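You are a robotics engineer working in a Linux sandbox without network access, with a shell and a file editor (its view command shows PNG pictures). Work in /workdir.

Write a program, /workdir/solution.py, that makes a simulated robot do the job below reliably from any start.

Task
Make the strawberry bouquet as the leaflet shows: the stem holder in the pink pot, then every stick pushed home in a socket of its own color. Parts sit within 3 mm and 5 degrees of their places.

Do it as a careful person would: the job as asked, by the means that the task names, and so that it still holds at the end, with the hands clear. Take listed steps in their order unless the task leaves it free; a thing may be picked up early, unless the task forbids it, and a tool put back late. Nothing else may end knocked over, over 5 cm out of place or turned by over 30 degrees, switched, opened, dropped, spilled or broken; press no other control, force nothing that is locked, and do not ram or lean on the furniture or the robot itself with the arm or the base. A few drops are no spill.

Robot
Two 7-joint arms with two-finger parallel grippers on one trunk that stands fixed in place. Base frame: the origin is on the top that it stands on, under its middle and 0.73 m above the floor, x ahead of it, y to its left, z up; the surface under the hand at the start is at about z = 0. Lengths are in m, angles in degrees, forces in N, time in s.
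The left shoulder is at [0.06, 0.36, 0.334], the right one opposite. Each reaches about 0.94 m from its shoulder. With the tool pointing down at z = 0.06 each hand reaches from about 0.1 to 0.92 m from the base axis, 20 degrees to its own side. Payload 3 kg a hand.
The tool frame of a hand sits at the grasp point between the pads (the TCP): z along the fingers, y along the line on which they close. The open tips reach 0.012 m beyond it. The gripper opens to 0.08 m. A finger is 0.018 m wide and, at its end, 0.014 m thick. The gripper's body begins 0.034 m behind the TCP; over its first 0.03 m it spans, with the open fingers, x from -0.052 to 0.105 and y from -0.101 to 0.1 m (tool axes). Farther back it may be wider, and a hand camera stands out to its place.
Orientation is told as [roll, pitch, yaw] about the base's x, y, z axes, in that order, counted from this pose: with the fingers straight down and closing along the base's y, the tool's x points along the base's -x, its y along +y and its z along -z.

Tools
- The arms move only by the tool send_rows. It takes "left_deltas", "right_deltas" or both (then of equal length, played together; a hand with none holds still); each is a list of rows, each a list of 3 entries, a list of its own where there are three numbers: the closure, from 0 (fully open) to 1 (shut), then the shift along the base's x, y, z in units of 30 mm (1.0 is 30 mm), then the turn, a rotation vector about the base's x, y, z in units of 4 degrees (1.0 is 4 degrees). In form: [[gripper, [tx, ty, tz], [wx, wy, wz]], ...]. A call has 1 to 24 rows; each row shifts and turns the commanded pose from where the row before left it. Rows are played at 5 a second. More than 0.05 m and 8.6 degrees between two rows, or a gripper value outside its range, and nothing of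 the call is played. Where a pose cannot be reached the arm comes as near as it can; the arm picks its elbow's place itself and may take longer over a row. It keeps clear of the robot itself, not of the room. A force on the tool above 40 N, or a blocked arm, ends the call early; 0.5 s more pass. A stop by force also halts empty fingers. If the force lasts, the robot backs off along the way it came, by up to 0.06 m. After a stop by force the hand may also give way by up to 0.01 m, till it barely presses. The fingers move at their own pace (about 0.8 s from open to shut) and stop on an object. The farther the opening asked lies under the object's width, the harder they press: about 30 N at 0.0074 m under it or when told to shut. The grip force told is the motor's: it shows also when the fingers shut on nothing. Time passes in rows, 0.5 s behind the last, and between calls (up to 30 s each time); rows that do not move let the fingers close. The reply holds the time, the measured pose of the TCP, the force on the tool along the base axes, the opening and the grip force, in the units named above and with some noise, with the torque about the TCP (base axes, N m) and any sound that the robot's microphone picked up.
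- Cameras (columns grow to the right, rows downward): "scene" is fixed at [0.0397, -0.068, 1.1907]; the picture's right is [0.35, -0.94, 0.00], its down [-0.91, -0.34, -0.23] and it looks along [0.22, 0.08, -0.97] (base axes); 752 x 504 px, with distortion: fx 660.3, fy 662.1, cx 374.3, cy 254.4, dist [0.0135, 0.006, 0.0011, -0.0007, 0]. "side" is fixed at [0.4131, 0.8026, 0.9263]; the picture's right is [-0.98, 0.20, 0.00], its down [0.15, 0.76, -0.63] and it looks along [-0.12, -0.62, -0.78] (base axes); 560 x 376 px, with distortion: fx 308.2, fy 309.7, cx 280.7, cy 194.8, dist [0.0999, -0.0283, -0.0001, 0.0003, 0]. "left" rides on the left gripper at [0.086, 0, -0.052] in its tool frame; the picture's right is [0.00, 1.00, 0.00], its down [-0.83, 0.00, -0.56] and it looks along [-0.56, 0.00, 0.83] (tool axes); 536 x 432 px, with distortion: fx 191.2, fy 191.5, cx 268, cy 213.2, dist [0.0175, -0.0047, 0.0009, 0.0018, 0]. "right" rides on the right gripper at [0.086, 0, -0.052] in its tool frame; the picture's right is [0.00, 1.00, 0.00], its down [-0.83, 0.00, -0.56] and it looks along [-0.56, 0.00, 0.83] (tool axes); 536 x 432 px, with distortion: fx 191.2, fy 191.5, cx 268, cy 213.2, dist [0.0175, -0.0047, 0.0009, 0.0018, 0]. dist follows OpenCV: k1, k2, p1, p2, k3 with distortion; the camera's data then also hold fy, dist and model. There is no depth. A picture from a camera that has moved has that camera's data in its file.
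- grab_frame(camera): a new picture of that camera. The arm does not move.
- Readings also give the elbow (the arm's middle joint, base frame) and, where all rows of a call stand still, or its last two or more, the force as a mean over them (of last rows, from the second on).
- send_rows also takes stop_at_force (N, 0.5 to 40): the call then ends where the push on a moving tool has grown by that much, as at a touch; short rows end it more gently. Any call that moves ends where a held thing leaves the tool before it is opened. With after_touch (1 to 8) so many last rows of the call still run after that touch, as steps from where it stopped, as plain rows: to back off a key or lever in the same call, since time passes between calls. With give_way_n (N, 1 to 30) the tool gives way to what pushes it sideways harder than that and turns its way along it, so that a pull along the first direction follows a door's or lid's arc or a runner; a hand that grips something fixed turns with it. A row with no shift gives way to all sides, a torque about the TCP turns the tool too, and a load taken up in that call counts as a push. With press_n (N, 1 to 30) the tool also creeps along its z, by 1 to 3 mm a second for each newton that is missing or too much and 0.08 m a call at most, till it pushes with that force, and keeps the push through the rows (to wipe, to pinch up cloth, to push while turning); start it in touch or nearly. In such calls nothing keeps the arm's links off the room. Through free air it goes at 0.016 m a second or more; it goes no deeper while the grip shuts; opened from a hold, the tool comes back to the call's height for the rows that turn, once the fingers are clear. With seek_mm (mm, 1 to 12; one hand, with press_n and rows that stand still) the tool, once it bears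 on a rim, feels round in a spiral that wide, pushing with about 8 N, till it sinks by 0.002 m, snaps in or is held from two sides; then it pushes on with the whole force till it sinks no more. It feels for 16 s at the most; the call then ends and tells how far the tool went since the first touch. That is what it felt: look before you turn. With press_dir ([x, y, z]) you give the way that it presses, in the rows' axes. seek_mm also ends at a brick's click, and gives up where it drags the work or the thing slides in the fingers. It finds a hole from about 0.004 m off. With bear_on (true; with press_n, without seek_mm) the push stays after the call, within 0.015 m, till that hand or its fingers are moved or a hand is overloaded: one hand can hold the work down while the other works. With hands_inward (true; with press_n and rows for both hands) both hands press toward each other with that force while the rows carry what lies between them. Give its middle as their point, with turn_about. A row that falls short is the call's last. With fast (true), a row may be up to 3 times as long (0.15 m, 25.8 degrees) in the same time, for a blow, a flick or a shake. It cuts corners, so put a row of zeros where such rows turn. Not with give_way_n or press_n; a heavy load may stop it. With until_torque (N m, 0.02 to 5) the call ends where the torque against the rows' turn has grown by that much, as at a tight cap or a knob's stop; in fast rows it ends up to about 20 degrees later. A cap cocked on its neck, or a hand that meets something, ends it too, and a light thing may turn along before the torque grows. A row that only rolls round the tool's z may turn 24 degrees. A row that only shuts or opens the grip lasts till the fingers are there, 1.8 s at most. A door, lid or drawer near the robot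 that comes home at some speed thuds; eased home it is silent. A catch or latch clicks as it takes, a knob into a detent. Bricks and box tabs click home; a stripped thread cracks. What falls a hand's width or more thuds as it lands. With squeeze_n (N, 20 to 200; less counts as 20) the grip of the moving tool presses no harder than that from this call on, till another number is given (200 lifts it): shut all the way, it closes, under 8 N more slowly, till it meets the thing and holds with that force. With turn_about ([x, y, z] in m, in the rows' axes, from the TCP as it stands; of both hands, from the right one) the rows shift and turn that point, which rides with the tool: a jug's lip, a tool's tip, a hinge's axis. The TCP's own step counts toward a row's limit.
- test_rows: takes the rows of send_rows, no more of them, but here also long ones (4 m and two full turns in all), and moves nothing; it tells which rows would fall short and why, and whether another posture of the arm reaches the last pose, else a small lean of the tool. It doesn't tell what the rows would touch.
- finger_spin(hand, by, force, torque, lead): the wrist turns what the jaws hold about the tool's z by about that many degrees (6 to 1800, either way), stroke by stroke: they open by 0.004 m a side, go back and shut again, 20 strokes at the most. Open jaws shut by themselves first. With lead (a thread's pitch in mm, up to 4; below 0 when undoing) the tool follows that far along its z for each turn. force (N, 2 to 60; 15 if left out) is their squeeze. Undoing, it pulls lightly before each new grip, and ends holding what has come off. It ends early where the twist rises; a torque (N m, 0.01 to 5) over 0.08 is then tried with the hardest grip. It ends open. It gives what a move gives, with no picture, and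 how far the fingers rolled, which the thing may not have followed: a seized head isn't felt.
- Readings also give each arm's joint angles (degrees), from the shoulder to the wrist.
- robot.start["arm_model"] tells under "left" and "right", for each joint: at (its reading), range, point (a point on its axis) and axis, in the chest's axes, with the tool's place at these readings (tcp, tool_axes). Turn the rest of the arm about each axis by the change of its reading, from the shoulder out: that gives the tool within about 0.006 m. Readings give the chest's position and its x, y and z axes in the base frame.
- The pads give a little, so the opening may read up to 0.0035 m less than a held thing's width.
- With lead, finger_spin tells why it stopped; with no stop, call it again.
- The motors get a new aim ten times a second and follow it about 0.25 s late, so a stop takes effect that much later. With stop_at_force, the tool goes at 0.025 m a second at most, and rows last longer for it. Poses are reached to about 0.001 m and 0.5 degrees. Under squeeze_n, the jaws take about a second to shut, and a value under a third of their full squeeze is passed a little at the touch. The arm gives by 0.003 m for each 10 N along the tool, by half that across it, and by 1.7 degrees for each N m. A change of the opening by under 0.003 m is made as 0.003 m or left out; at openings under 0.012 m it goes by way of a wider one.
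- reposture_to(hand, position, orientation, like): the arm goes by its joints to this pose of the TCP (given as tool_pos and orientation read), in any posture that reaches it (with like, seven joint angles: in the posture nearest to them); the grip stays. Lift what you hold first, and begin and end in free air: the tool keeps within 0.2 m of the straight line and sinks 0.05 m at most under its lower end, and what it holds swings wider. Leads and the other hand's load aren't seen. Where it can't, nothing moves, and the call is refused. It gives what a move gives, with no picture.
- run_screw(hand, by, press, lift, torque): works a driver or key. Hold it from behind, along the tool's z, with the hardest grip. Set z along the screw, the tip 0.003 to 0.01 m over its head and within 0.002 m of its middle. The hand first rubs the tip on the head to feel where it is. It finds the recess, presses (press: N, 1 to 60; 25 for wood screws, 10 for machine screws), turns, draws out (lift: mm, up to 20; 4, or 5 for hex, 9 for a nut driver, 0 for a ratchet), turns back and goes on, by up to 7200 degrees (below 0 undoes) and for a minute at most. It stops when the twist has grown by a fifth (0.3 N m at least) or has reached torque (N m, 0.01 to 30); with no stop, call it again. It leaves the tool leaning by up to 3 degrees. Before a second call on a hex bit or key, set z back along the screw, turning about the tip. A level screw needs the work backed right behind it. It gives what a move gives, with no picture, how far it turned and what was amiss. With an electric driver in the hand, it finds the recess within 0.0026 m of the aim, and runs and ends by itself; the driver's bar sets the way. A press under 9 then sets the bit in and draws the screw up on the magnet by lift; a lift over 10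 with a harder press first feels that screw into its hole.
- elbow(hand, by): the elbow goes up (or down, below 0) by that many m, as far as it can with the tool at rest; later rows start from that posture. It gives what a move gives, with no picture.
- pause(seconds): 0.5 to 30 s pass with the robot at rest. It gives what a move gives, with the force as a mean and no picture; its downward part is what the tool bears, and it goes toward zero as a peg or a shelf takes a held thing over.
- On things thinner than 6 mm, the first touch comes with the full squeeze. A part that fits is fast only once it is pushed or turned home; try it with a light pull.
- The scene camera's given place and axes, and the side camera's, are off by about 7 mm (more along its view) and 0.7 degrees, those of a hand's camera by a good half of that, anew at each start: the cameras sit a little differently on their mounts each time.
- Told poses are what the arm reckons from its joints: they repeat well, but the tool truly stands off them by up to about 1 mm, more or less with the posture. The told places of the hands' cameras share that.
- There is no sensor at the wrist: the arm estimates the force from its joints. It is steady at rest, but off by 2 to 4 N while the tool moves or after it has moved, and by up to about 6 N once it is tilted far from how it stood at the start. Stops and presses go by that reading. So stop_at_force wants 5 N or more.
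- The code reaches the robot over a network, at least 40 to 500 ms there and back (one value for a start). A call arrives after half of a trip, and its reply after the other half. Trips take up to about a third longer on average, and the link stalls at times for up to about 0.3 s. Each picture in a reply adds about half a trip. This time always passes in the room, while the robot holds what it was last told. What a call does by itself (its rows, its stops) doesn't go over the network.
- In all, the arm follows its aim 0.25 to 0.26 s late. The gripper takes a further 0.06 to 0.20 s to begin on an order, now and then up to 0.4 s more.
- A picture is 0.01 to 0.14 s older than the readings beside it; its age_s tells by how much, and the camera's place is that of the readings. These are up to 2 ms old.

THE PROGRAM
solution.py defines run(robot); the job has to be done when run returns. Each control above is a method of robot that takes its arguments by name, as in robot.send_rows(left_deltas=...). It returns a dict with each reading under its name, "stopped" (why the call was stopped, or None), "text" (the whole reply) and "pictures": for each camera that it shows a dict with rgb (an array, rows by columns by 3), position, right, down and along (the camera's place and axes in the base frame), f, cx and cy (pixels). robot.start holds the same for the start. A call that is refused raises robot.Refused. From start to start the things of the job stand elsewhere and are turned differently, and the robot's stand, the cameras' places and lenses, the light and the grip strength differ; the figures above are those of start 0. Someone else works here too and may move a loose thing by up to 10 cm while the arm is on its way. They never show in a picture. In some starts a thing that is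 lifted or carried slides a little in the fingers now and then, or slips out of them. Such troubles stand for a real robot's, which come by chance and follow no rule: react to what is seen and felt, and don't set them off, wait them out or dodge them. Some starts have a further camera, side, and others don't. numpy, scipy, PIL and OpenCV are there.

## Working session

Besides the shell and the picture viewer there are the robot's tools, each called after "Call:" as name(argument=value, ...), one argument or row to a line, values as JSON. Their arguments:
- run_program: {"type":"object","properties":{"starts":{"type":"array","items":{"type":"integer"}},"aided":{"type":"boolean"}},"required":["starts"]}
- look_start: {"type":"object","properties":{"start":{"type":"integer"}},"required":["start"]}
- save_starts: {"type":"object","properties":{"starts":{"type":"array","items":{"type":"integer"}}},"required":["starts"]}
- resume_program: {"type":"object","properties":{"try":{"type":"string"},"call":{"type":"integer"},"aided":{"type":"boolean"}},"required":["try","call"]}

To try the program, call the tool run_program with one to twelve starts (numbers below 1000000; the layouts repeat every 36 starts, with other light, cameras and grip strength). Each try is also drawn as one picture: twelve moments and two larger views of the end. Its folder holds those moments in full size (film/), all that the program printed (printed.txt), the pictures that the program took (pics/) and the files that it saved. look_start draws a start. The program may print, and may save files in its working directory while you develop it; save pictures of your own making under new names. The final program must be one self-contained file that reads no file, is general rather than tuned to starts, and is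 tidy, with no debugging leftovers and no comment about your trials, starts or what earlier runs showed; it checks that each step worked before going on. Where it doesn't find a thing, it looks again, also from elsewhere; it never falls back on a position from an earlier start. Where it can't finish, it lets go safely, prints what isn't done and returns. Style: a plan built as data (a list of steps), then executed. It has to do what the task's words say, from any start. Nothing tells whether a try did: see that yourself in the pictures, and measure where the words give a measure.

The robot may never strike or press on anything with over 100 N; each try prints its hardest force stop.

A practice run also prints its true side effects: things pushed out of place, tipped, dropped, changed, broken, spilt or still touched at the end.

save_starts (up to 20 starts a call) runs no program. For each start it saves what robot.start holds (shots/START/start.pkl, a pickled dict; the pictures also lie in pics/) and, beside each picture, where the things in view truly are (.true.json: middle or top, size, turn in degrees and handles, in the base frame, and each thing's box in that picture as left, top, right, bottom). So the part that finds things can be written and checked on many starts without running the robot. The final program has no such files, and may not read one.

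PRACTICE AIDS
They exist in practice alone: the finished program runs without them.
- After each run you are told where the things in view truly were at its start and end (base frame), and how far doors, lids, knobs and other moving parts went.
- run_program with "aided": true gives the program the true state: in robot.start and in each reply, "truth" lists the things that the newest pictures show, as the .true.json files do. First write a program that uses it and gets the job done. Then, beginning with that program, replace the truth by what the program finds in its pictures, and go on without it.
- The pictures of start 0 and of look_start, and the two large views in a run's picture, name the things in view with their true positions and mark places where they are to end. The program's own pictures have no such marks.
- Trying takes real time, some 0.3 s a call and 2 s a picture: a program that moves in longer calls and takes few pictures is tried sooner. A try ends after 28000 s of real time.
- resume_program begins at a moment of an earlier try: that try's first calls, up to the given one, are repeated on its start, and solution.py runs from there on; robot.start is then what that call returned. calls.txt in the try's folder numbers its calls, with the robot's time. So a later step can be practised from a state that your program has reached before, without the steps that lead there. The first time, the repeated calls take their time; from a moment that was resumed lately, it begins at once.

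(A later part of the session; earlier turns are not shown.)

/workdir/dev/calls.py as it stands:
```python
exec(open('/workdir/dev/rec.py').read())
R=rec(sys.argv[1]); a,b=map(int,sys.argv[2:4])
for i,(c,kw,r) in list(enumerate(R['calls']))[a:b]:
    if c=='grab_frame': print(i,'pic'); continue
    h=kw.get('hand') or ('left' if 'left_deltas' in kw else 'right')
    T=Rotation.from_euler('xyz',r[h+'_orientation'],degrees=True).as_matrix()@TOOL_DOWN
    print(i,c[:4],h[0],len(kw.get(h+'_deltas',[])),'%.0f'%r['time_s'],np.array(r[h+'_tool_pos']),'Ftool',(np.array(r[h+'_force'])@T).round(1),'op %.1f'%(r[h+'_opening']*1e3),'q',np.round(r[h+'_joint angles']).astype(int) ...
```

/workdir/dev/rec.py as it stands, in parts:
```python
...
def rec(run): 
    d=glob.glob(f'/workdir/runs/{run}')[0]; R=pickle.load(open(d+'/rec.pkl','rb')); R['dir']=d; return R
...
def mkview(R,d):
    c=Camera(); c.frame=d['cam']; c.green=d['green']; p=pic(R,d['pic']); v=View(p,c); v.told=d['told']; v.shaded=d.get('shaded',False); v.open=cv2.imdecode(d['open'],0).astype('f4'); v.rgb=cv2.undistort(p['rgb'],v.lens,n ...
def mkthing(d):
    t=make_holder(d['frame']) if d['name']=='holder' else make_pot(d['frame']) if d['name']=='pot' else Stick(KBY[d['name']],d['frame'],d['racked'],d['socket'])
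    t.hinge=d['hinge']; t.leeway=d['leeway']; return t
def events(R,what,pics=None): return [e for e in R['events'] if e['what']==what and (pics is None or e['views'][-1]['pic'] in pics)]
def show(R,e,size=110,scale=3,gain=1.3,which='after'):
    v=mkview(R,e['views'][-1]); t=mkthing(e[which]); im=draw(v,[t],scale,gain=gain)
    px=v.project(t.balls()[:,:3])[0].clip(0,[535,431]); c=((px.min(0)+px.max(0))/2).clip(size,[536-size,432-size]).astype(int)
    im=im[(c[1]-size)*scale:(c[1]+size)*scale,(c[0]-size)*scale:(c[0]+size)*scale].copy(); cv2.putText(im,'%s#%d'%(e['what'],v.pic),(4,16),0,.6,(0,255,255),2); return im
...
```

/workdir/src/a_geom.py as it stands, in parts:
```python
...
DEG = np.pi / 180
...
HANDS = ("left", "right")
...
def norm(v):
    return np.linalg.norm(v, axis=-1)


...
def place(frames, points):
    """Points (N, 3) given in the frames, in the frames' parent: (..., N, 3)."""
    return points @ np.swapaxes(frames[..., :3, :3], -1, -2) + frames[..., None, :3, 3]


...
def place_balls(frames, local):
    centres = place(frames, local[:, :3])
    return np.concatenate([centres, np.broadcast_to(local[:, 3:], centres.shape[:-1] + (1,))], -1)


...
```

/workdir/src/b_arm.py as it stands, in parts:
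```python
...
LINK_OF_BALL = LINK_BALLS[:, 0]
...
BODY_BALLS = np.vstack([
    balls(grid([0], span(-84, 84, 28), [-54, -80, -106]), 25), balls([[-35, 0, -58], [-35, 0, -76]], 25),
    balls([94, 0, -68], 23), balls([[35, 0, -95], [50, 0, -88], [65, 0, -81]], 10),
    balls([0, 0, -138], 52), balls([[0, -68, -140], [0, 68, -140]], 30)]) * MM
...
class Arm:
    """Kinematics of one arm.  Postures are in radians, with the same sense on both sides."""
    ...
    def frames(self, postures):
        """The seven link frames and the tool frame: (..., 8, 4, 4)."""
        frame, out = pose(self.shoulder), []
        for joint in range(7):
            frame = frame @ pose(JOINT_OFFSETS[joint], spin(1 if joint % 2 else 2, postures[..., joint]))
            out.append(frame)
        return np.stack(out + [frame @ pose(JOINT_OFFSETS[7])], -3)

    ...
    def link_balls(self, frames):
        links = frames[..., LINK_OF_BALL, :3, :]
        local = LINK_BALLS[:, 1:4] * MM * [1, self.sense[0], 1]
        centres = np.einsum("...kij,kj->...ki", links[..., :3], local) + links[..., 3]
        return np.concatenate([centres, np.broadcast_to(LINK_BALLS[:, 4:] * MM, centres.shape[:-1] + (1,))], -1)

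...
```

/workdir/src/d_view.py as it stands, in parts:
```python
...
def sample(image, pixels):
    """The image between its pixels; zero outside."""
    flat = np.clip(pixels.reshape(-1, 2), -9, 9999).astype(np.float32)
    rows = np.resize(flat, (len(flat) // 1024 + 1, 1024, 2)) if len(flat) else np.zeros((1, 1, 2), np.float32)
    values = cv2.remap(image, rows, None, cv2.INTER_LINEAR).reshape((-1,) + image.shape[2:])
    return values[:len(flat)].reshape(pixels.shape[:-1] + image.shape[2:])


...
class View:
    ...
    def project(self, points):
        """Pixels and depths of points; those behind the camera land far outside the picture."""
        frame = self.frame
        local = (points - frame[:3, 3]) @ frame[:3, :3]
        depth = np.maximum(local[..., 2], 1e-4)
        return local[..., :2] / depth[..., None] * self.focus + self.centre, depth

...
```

```bash
cd /workdir && python3 dev/calls.py 017_start37 545 556 | cut -c1-200; cat > /tmp/s.py <<'EOF'
exec(open('/workdir/dev/rec.py').read())
R=rec('017_start37'); ims=[]
for w,p in (('find',150),('hold',182),('find',178),('find',50),('find',90),('hold',121)):
    e=events(R,w,[p])[-1]; ims.append(show(R,e,size=100,scale=2,gain=1))
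cv2.imwrite('v/a.png',np.vstack([np.hstack(ims[:3]),np.hstack(ims[3:])]))
e=events(R,'hold',[182])[-1]; v=mkview(R,e['views'][-1]); t=mkthing(e['after']); print(sample(v.tones,v.project(place(t.frame,t.core))[0]).round(2)[::2].T, v.camera.green)
EOF
python3 /tmp/s.py
```

```text
545 repo r 0 1016 [ 0.144 -0.079  0.19 ] Ftool [-1.4  1.1  1. ] op 32.2 q [  25  -70   83  165 -136  -14   38] 
546 pic
547 send r 8 1019 [ 0.161 -0.073  0.158] Ftool [ 0.7  1.  -0.1] op 32.2 q [  18  -63   89  166 -133   -4   37] 
548 pic
549 send r 1 1021 [ 0.162 -0.073  0.156] Ftool [ 0.7  0.  -0.3] op 32.2 q [  18  -62   89  166 -133   -4   37] 
550 send r 8 1023 [ 0.175 -0.067  0.132] Ftool [-0.2 -0.3 -3.1] op 32.2 q [  11  -57   95  164 -132    3   36] ht hand): the force on the tool changed by as much as was asked; the commanded pose now l
551 send r 1 1024 [ 0.175 -0.068  0.132] Ftool [-0.6 -0.6 -1.5] op 42.2 q [  11  -57   95  165 -132    4   36] 
552 send r 8 1026 [ 0.163 -0.074  0.141] Ftool [-2.   0.8 -0.5] op 42.2 q [  16  -61   92  166 -130   -1   36] ht hand): the arm was blocked (arm near the robot's body); the commanded pose is now the 
553 pic
554 send r 1 1043 [ 0.163 -0.075  0.141] Ftool [-1.5  2.8 -1.5] op 27.4 q [  16  -61   92  166 -130   -2   35] 
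555 repo r 0 1045 [ 0.128 -0.098  0.128] Ftool [ 0.5 -0.1  0.2] op 17.4 q [  12  -34   76  164 -142   -9   28]  the held thing left the tool; the commanded pose is now the measured one
[[0.29 0.19 0.25 0.2  0.23 0.15 0.34 0.34 0.17 0.15]
 [0.17 0.16 0.18 0.19 0.2  0.16 0.18 0.18 0.17 0.16]
 [5.44 5.52 5.49 5.54 5.52 5.55 5.44 5.44 5.54 5.56]] [-0.149 -0.161]
```

View /workdir/v/a.png

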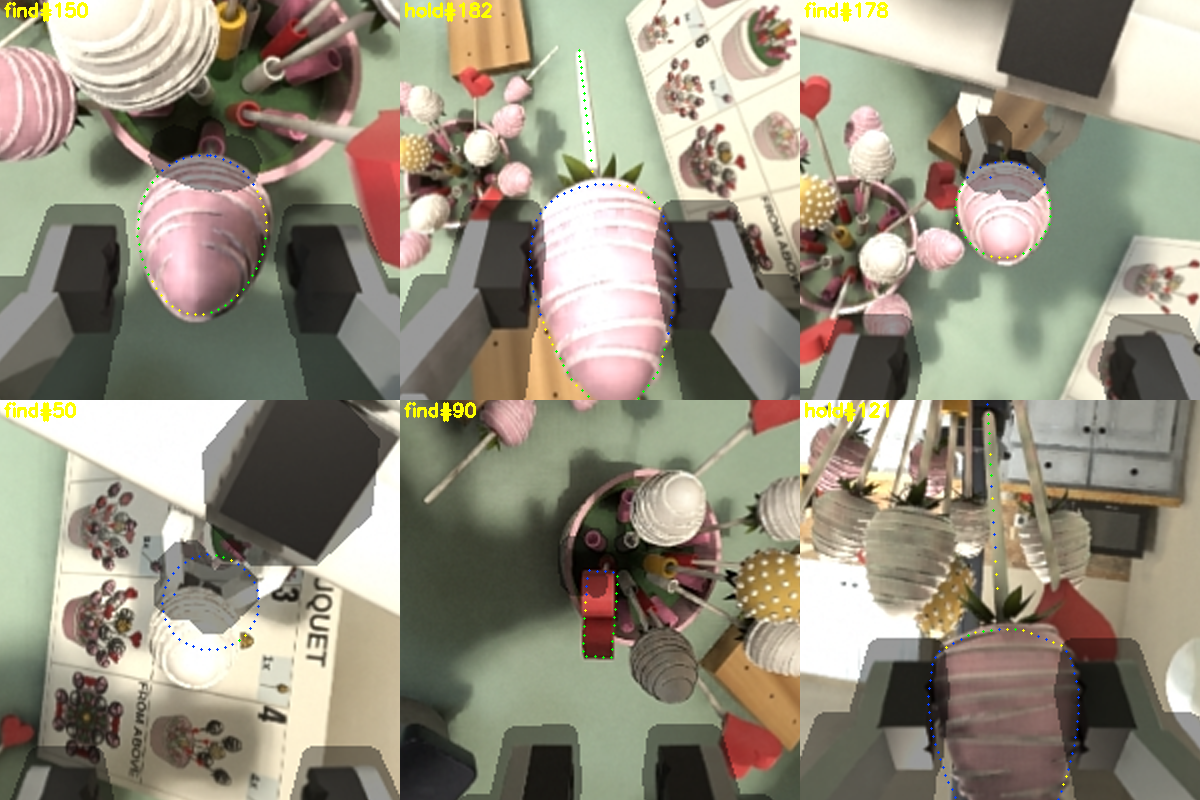

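```bash
cd /workdir && cat > dev/t_self.py <<'EOF'
exec(open('/workdir/dev/rec.py').read())
ok={}; bad=[]
for d in sorted(glob.glob('/workdir/runs/0[12]*')):
    if not os.path.exists(d+'/rec.pkl'): continue
    R=rec(d.split('/')[-1]); A={h:Arm(h,R['start']) for h in HANDS}
    for i,(c,kw,r) in enumerate(R['calls']):
        if c=='grab_frame': continue
        h=kw.get('hand') or ('left' if 'left_deltas' in kw else 'right'); a=A[h]; q=np.array(r[h+'_joint angles'])*DEG*a.sense; fr=a.frames(q); L=a.link_balls(fr)
        own=np.vstack([L[-9:],place_balls(fr[7],BODY_BALLS)]); tr=np.vstack([L[LINK_OF_BALL<=1],a.foot]); G=(norm(own[:,None,:3]-tr[:,:3])-own[:,3:]-tr[:,3])*1e3
        blocked="robot's body" in r['text']
        g={(n1,n2):G[s1,s2].min() for n1,s1 in(('wrist',slice(0,9)),('hand',slice(9,None))) for n2,s2 in(('l0',slice(0,4)),('l1',slice(4,9)),('foot',slice(9,None)))}
        if blocked: bad.append((d[-11:],i,{k:int(v) for k,v in g.items() if v<45},np.round(q/DEG)))
        else:
            for k,v in g.items(): ok.setdefault(k,[]).append(v)
for k,v in ok.items(): print(k,np.sort(v)[:12].round())
for b in bad: print(b)
EOF
python3 dev/t_self.py
```

```text
('wrist', 'l0') [ 5. 29. 33. 37. 38. 39. 41. 42. 47. 48. 53. 58.]
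('wrist', 'l1') [ 9. 16. 17. 18. 18. 18. 18. 18. 19. 21. 21. 23.]
('wrist', 'foot') [106. 106. 110. 119. 120. 122. 129. 131. 132. 137. 138. 144.]
('hand', 'l0') [21. 38. 42. 48. 50. 50. 51. 53. 53. 53. 55. 57.]
('hand', 'l1') [21. 27. 37. 37. 37. 43. 46. 47. 63. 64. 64. 66.]
('hand', 'foot') [27. 27. 37. 55. 61. 62. 78. 84. 84. 93. 97. 97.]
('017_start37', 552, {('wrist', 'l1'): 15}, array([  16.,  -61.,   92.,  166., -130.,   -1.,   36.]))
('017_start38', 421, {}, array([-63.,  42., -15.,  93.,   4.,  52.,  31.]))
('017_start38', 423, {}, array([-63.,  42., -15.,  93.,   4.,  52.,  31.]))
('017_start38', 474, {}, array([ -75.,   43.,   -4.,  106.,  -57.,   17., -107.]))
('017_start41', 671, {}, array([-62.,  48., -16.,  88.,   9.,  50., -56.]))
('017_start41', 673, {}, array([-62.,  48., -16.,  88.,   9.,  50., -56.]))
```

```bash
cd /workdir && cat > /tmp/s.py <<'EOF'
exec(open('/workdir/dev/rec.py').read())
for run in ('016_start0','016_start3','016_start6','017_start37','017_start38','017_start40','017_start41'):
    R=rec(run); out=[]; H=[]
    for e in events(R,'find'):
        tr=[x for x in e['truth'] or [] if x['name']=='stem holder']
        if e['before']['name']=='holder' and e['before']['frame'][2,3]>.03 and tr:
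            key=[k for k in tr[0] if 'turn' in k or 'yaw' in k][0]; t=tr[0][key]
            f=lambda F:(np.degrees(np.arctan2(F[1,0],F[0,0]))-t+45)%90-45
            out.append([t,f(e['before']['frame']),f(e['after']['frame'])])
    o=np.array(out); print(run,'true',o[0,0],o[-1,0],'seat plan %.1f seen %.1f'%(o[0,1],o[0,2]),'| later model',o[1::max(1,len(o)//4),1].round(1),'seen mean %.1f sd %.1f'%(o[1:,2].mean(),o[1:,2].std()),'surveys',[round(f(e['holder']),1) for e in events(R,'survey') if e['holder'] is not None and e['holder'][2,3]>.03][:4])
    for c,kw,r in R['calls']:
        for x in (r.get('truth') or []) if c=='grab_frame' else []:
            if x['name'].startswith('choc') and abs(x['centre'][2]-.129)<.002 and (not H or H[-1]!=(x[key],x['tilt'])): H.append((x[key],x['tilt']))
    print('    heart',H[:8])
EOF
python3 /tmp/s.py
```

```text
016_start0 true 8.0 7.0 seat plan -0.5 seen -0.5 | later model [-0.5 -0.3 -0.4 -0.3] seen mean -0.0 sd 1.0 surveys [np.float64(0.2), np.float64(0.4)]
    heart [(9.0, 24), (8.0, 24), (7.0, 25), (8.0, 25), (8.0, 24), (9.0, 25), (10.0, 25), (9.0, 25)]
016_start3 true 142.0 145.0 seat plan 0.5 seen 0.5 | later model [ 0.5  0.5 -0.5  0.5] seen mean -0.0 sd 0.7 surveys [np.float64(-1.9), np.float64(-0.2), np.float64(-0.3), np.float64(-0.4)]
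    heart [(143.0, 25), (144.0, 25), (146.0, 25)]
016_start6 true -158.0 -156.0 seat plan 0.5 seen 0.1 | later model [ 0.1  0.1  0.1  0.1 -1. ] seen mean 0.1 sd 0.7 surveys [np.float64(-1.1), np.float64(-1.2), np.float64(-1.0), np.float64(-0.5)]
    heart [(-154.0, 24), (-155.0, 24), (-155.0, 25), (-154.0, 25), (-153.0, 25)]
017_start37 true -45.0 -45.0 seat plan 0.0 seen -0.0 | later model [-0.  -0.  -0.   0.1] seen mean 0.0 sd 0.5 surveys [np.float64(0.1), np.float64(-0.2), np.float64(-0.9), np.float64(-0.3)]
    heart [(135.0, 25), (136.0, 25), (138.0, 24), (138.0, 25)]
017_start38 true 180.0 180.0 seat plan 0.0 seen 0.3 | later model [ 0.3  0.3 -0.1 -0.1] seen mean 0.1 sd 0.5 surveys [np.float64(0.0), np.float64(-0.1), np.float64(0.3), np.float64(0.5)]
    heart [(-92.0, 24), (-91.0, 25)]
017_start40 true 120.0 119.0 seat plan 0.0 seen -0.3 | later model [-0.4 -0.4  0.6  0.6] seen mean -0.1 sd 0.3 surveys [np.float64(0.6), np.float64(-0.4), np.float64(-0.6), np.float64(-0.6)]
    heart []
017_start41 true 38.0 38.0 seat plan -0.5 seen -0.6 | later model [-0.4 -0.3 -0.8 -0.8] seen mean -0.7 sd 0.2 surveys [np.float64(-0.4), np.float64(-0.3), np.float64(-0.6), np.float64(-0.6)]
    heart []
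```

```bash
cd /workdir; ls; wc -l src/*.py; cat build.sh; cp -r src backup/src_ctx7
```

```text
__pycache__
backup
base_ex.py
build.sh
data
dev
ex1.py
ex2.py
ex3.py
ex_common.py
fit1.py
fit2.py
kin.py
lib0.py
mont.py
pics
rect.py
runs
shots
solution.py
src
start0
v
   157 src/a_geom.py
   172 src/b_arm.py
   186 src/c_things.py
   320 src/d_view.py
   262 src/e_find.py
   225 src/f_motion.py
   187 src/g_work.py
   453 src/h_plan.py
   358 src/i_job.py
  2320 total
cd /workdir; cat src/*.py $@ > solution.py; python3 -m py_compile solution.py && wc -l solution.py
```

```bash
cd /workdir; cat src/i_job.py
```

```text
# ---------------------------------------------------------------------------- doing things

TOUCH = 7  # N
CLOSE_LOOK = 25 * MM  # how far from a tight grasp a second picture is taken
HOVER = 5 * MM  # height of a stick's tip over its socket for the last picture
OVERSHOOT = 7 * MM  # how far beyond its place a thing is aimed, so that a touch ends the move
FEELERS = (0, 2 * MM, -2 * MM)  # where the tip is tried, toward the camera and away from it


def squared_up(thing, grasp):
    """The thing's frame in the tool's, once the pads have drawn it to their middle and laid it flat against them."""
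    short, aside = grasp.settings[4:6]
    middle, turn = place(thing.frame @ grasp.tool, np.array([[0, -aside, short]]))[0], np.eye(3)
    if thing.kind and not grasp.on_head:
        turn = turn_onto(thing.axis, across(thing.axis, EY))
    elif thing.kind and thing.kind.flat and abs(thing.frame[1, 1]) > 0.7:
        turn = turn_onto(thing.frame[:3, 1], EY * thing.frame[1, 1])
    return pose(across(middle, EY), turn) @ pose(-middle) @ thing.frame


class Job(Workplace):
    """The handling of the things; each action checks its outcome and raises Setback if it failed."""

    def __init__(self, robot):
        super().__init__(robot)
        self.shunned = []  # tool poses that did not work

    @property
    def planner(self):
        return Planner(self.table, self.hands, self.shunned)

    @property
    def loaded(self):
        return next((hand for hand in self.hands.values() if hand.held), None)

    def go_to_start(self, way, posture=None):
        try:
            self.travel(way.hand, way.posture if posture is None else posture)
        except Setback:
            self.shunned.append(way.tool)
            raise

    @contextmanager
    def taking(self, way, posture=None):
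        """Goes to the start of the way.  After a setback the hand comes back there, and the way is shunned."""
        self.go_to_start(way, posture)
        start = way.hand.tool
        try:
            yield
        except Setback as setback:
            if not isinstance(setback, Slide):
                self.shunned.append(way.tool)
            way.hand.move(start, step=0.01, stop_at_force=20)
            raise

    def ease(self, hand, goal, force=TOUCH):
        """A straight move that ends at a touch.  Returns how far from the goal it ended."""
        stopped = hand.move(goal, step=5 * MM, stop_at_force=force)
        if stopped and "force" not in stopped:
            raise held_up(hand, stopped)
        return norm(hand.tool[:3, 3] - goal[:3, 3]) if stopped else 0.0

    def back_off(self, hand):
        """Out along the way in, and on for as long again where there is room."""
        shift = -hand.tool[:3, 2] * BACK_OFF
        twice = self.farther(hand, hand.posture, shift, 2) is not None
        hand.move(shifted(hand.tool, shift * (1 + twice)), step=0.01, stop_at_force=20)

    def farther(self, hand, posture, shift, times=1):
        """The posture after so many straight moves, if the last leads into more open room; else None."""
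        trail = hand.arm.follow(posture, shifted(hand.arm.tool(posture), shift * times))
        if trail is not None:
            gaps = self.clearance(hand).free(trail[len(trail) * (times - 1) // times:])
            if gaps.min() >= min(gaps[0] - MM, 8 * MM):
                return trail[-1]
        return None

    def release(self, hand, play):
        hand.grip(hand.opening + 2 * MM + 2 * play)
        hand.held = None

    def close_on(self, way, seen):
        """Goes in by sight and shuts the fingers.  Returns the thing's frame in the tool's."""
        hand, grasp, thing = way.hand, way.grasp, way.thing
        for distance in (CLOSE_LOOK, 0) if grasp.cost > 2 else (0,):
            if seen is None:
                raise Setback("a thing is not where it was seen")
            if not way.suits(seen):
                raise Setback("a thing has moved")
            short = self.ease(hand, backed(shifted(way.tool, way.shift_for(seen)), distance))
            if short > 3 * MM:
                raise Setback(f"the {hand.name} hand met something on its way in")
            if short:
                hand.move(backed(hand.tool, 0.7 * MM))
            if distance:
                seen = self.spot(thing, self.look(hand), [seen.frame]) or seen
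        frame = invert(hand.tool) @ seen.frame
        hand.grip(0, 20 if thing.kind and grasp.on_head else 200)
        if not max(grasp.width - 6 * MM, EMPTY) < hand.opening < grasp.width + 3 * MM:
            hand.grip(grasp.opening)
            raise Setback(f"the {hand.name} hand did not get hold")
        return squared_up(thing.at(frame), grasp)

    def pick(self, way):
        hand, thing = way.hand, way.thing
        self.park(self.other(hand))
        hand.grip(min(hand.opening, way.grasp.opening))
        with self.taking(way):
            hand.grip(way.grasp.opening)
            hand.take(thing, self.close_on(way, self.spot(thing, self.look(hand))))
            self.table.remove(thing)
            start = hand.tool
            for shift in way.exit:
                if self.ease(hand, shifted(start, shift), 15) > 0.02:
                    self.ease(hand, start)
                    self.release(hand, 4 * MM)
                    raise Setback("a thing is caught where it lies")

    def hand_over(self, giver, going_on):
        ways = self.planner.hand_over(giver, going_on)
        if ways is None:
            raise Detour("the hands find no way to meet")
        (give, take), taker, held = ways, self.other(giver), giver.held
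        self.park(taker)
        self.go_to_start(give)
        taker.grip(take.grasp.opening)
        with self.taking(take):
            view = self.look(taker, without=giver)
            take.thing = giver.load
            turns = [giver.tool @ pose(axes=spin(1, turn)) @ held.frame for turn in np.arange(-30, 31, 5) * DEG]
            seen = self.spot(take.thing, view, jostled(take.thing.frame) + turns)
            if seen is None:
                raise Detour("the stick cannot be made out between the hands")
            if not take.suits(seen):
                held.frame = invert(giver.tool) @ seen.frame
                raise Slide("the stick has turned in the fingers")
            frame = self.close_on(take, seen)
        self.release(giver, RELEASE)
        taker.take(held, frame)
        giver.move(backed(giver.tool), stop_at_force=20)
        self.park(giver)

    def take_aim(self, way, far):
        """Looks from over the socket.  Returns the holder as seen from here, and the tool pose that puts the stick home."""
        hand = way.hand
        view = self.look(hand)
        if self.has_slid(hand, view, by_tip=far):
            raise Slide("the stick has slid in the fingers")
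        holder = self.spot_in_pot(view)
        home, tool = home_in(holder, way.socket), way.tool if far else hand.tool
        tilt = np.cross((tool @ hand.held.frame)[:3, 2], home[:3, 2]) * far
        axes = Rotation.from_rotvec(tilt).as_matrix() @ (tool @ hand.held.frame)[:3, :3]
        length = EZ * hand.held.kind.length
        return holder, pose(place(home, -length[None])[0], axes) @ pose(length) @ invert(hand.held.frame)

    def insert(self, way):
        """Pushes the held stick home and lets go."""
        hand, table = way.hand, self.table
        out = table.home(way.socket)[:3, 2]
        self.park(self.other(hand))
        with self.taking(way, self.farther(hand, way.posture, out * 0.03)):
            holder, target = self.take_aim(way, far=True)
            for feeler in FEELERS:
                if self.ease(hand, shifted(target, out * (SOCKET_DEPTH + HOVER))) > 3 * MM:
                    raise Setback("the stick met something on its way to the socket")
                holder, target = self.take_aim(way, far=False)
                aim = shifted(target, feeler * unit(across(target[:3, 0], out)))
                self.ease(hand, shifted(aim, out * (SOCKET_DEPTH + HOVER - 2 * MM)))
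                short = self.ease(hand, shifted(aim, -out * OVERSHOOT))
                if 0 < short < OVERSHOOT + 4 * MM:
                    break
                hand.move(shifted(aim, out * (SOCKET_DEPTH + HOVER + 3 * MM)), step=0.01)
                if not short:
                    raise Detour("the stick finds no bottom")
            else:
                raise Detour("the stick does not find its socket")
        home = home_in(holder, way.socket)
        stick = Stick(hand.held.kind, pose(home[:3, 3], axes_from(out, hand.load.frame[:3, 0])), socket=way.socket)
        self.release(hand, 4 * MM)
        table.sticks.append(stick)
        self.back_off(hand)
        if not self.stands(stick, self.look(hand)):
            stick.socket = None
            raise Setback("the stick is not seen standing in its socket")
        stick.frame = table.holder.frame @ invert(holder.frame) @ stick.frame

    def set_down(self, hand, target):
        """Lowers the held thing till it touches, lets go and backs off."""
        self.ease(hand, shifted(target, EZ * 0.02))
        self.ease(hand, shifted(target, -EZ * 5 * MM))
        if hand.tool[2, 3] - target[2, 3] > 5 * MM:
            raise Detour("something is in the way of setting down")
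        frame, kind = hand.load.frame, hand.held.kind
        self.release(hand, 6 * MM)
        self.back_off(hand)
        if kind:
            self.table.sticks.append(Stick(kind, frame))
        else:
            self.table.holder = make_holder(frame)

    def unload(self, hand):
        """Puts what the hand holds on a free spot, by way of the other hand where it must."""
        way = self.planner.lay_down(hand)
        if way is None and hand.held.kind:
            self.hand_over(hand, for_laying_down)
            way = self.planner.lay_down(self.other(hand))
        if way is None:
            raise Setback("there is no place to put a thing down")
        self.park(self.other(way.hand))
        with self.taking(way):
            self.set_down(way.hand, way.tool)
        self.survey()

    def deliver(self, hand):
        """Gets the held stick into a socket, changing hands where it must."""
        outlook = Outlook(self.planner, hand.held.kind)
        for _ in range(4):
            on_head, way = norm(hand.held.position) < 25 * MM, None
            limit = min(outlook.handing_on(hand, on_head) + 3, IMPOSSIBLE)
            if on_head and angle_between(-hand.held.axis, spin(1, 7 * DEG) @ EZ) < 45 * DEG:
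                self.park(self.other(hand))
                self.measure_hold(hand)
                way = self.planner.plant(hand, outlook.urgency)
            if cost_of(way) < limit:
                return self.insert(way)
            self.hand_over(hand, outlook.going_on)
            hand = self.other(hand)
        raise Detour("the stick cannot be brought to a socket")

    def clear_away(self, way):
        """Moves a stick out of the way."""
        self.pick(way)
        self.unload(way.hand)

    def fetch(self, wanted, going_on):
        """Picks up the one of wanted() that is most pressing, first clearing away what lies in the way."""
        for _ in range(4):
            if not wanted():
                raise Setback("the next thing is not in sight")
            way = self.planner.most_pressing(wanted(), going_on)
            if way:
                self.pick(way)
                return way.hand
            way = self.planner.blocker(wanted(), going_on)
            if way is None:
                break
            self.clear_away(way)
        raise Setback("the next thing is out of reach")

    # The steps of the plan.

    def seat_holder(self):
        if self.loaded and self.loaded.held.kind:
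            self.unload(self.loaded)
        hand = self.loaded or self.fetch(lambda: [self.table.holder], anyhow)
        way, table = self.planner.seat(hand, self.planner.holder_turn()), self.table
        if way is None:
            self.unload(hand)
            raise Detour("the pot is out of this hand's reach")
        axes = (way.tool @ hand.held.frame)[:3, :3]
        self.park(self.other(hand))
        with self.taking(way):
            view = self.look(hand)
            held, own_view = self.refit_hold(hand, view, (7, 4, 2.5, 1.5))
            if evidence(held, own_view) > SEEN:
                hand.held.frame = held.frame
            pot = self.spot(table.pot, view)
            if pot is None or norm(pot.position - table.pot.position) > 0.01:
                raise Setback("the pot has moved")
            seat = pose(pot.position + EZ * HOLDER_SEAT, axes)
            self.set_down(hand, seat @ invert(hand.held.frame))
        seen = self.spot(table.holder, self.look(hand), [seat], (3, [0.3, 0.3, 2]))
        if seen is None or norm(seen.position - seat[:3, 3]) > 6 * MM:
            raise Setback("the holder is not seen to sit in the pot")
        table.holder.frame = pose(table.pot.position + EZ * HOLDER_SEAT, axes_from(EZ, seen.frame[:3, 0]))

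    def make_room(self, kind):
        """Moves away the sticks that the bouquet would fence in once it has this kind."""
        for _ in range(3):
            way = None if self.loaded else self.planner.fenced_in(kind)
            if way is None:
                return
            self.clear_away(way)

    def plant_stick(self, kind):
        if self.loaded and self.loaded.held.kind is not kind:
            self.unload(self.loaded)
        if not self.loaded:
            outlook = Outlook(self.planner, kind)
            if not outlook.possible:
                raise Setback(f"no socket for a {kind.name} can be reached")
            self.fetch(lambda: self.table.waiting(kind), outlook.going_on)
        self.deliver(self.loaded)

    def let_go(self):
        """Puts down whatever is still held, and takes both hands out of the way."""
        for _ in range(3):
            with suppress(Setback):
                if self.loaded:
                    self.unload(self.loaded)
                for hand in self.hands.values():
                    self.park(hand)


# ---------------------------------------------------------------------------- the plan

@dataclass(frozen=True)
class Step:
    """One line of the plan; it is due until the bouquet has this many sticks of the kind."""
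    action: str
    kind: Kind = None
    count: int = 0

    def due(self, table):
        if self.kind is None:
            return not table.seated
        return table.seated and table.planted(self.kind) < self.count

    def carry_out(self, job):
        getattr(job, self.action)(*[self.kind] * (self.kind is not None))


PLAN = [Step("seat_holder")] + [step for kind in KINDS for step in [Step("make_room", kind, 1)]
                                + [Step("plant_stick", kind, count + 1) for count in range(kind.count)]]
SURVEYS = 12
TRIES_A_STEP = 15


def work_through(job, tries):
    """Carries out the steps that are due.  Tells whether there was any."""
    busy = False
    for step in PLAN:
        while step.due(job.table) and tries[step] < TRIES_A_STEP:
            tries[step] += 1
            busy = True
            try:
                step.carry_out(job)
                break
            except Detour as detour:
                print(f"Another way is needed: {detour}.")
    return busy


def run(robot):
    job, tries = Job(robot), dict.fromkeys(PLAN, 0)
    for _ in range(SURVEYS):
        try:
            job.survey()
            if not work_through(job, tries):
                break
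        except Setback as setback:
            print(f"Setback: {setback}.")
    job.let_go()
    if not job.table.seated:
        print("Not done: the stem holder is not in the pot.")
    for kind in KINDS:
        if job.table.free_sockets(kind):
            print(f"Not done: {len(job.table.free_sockets(kind))} of the sockets for a {kind.name} are empty.")
```

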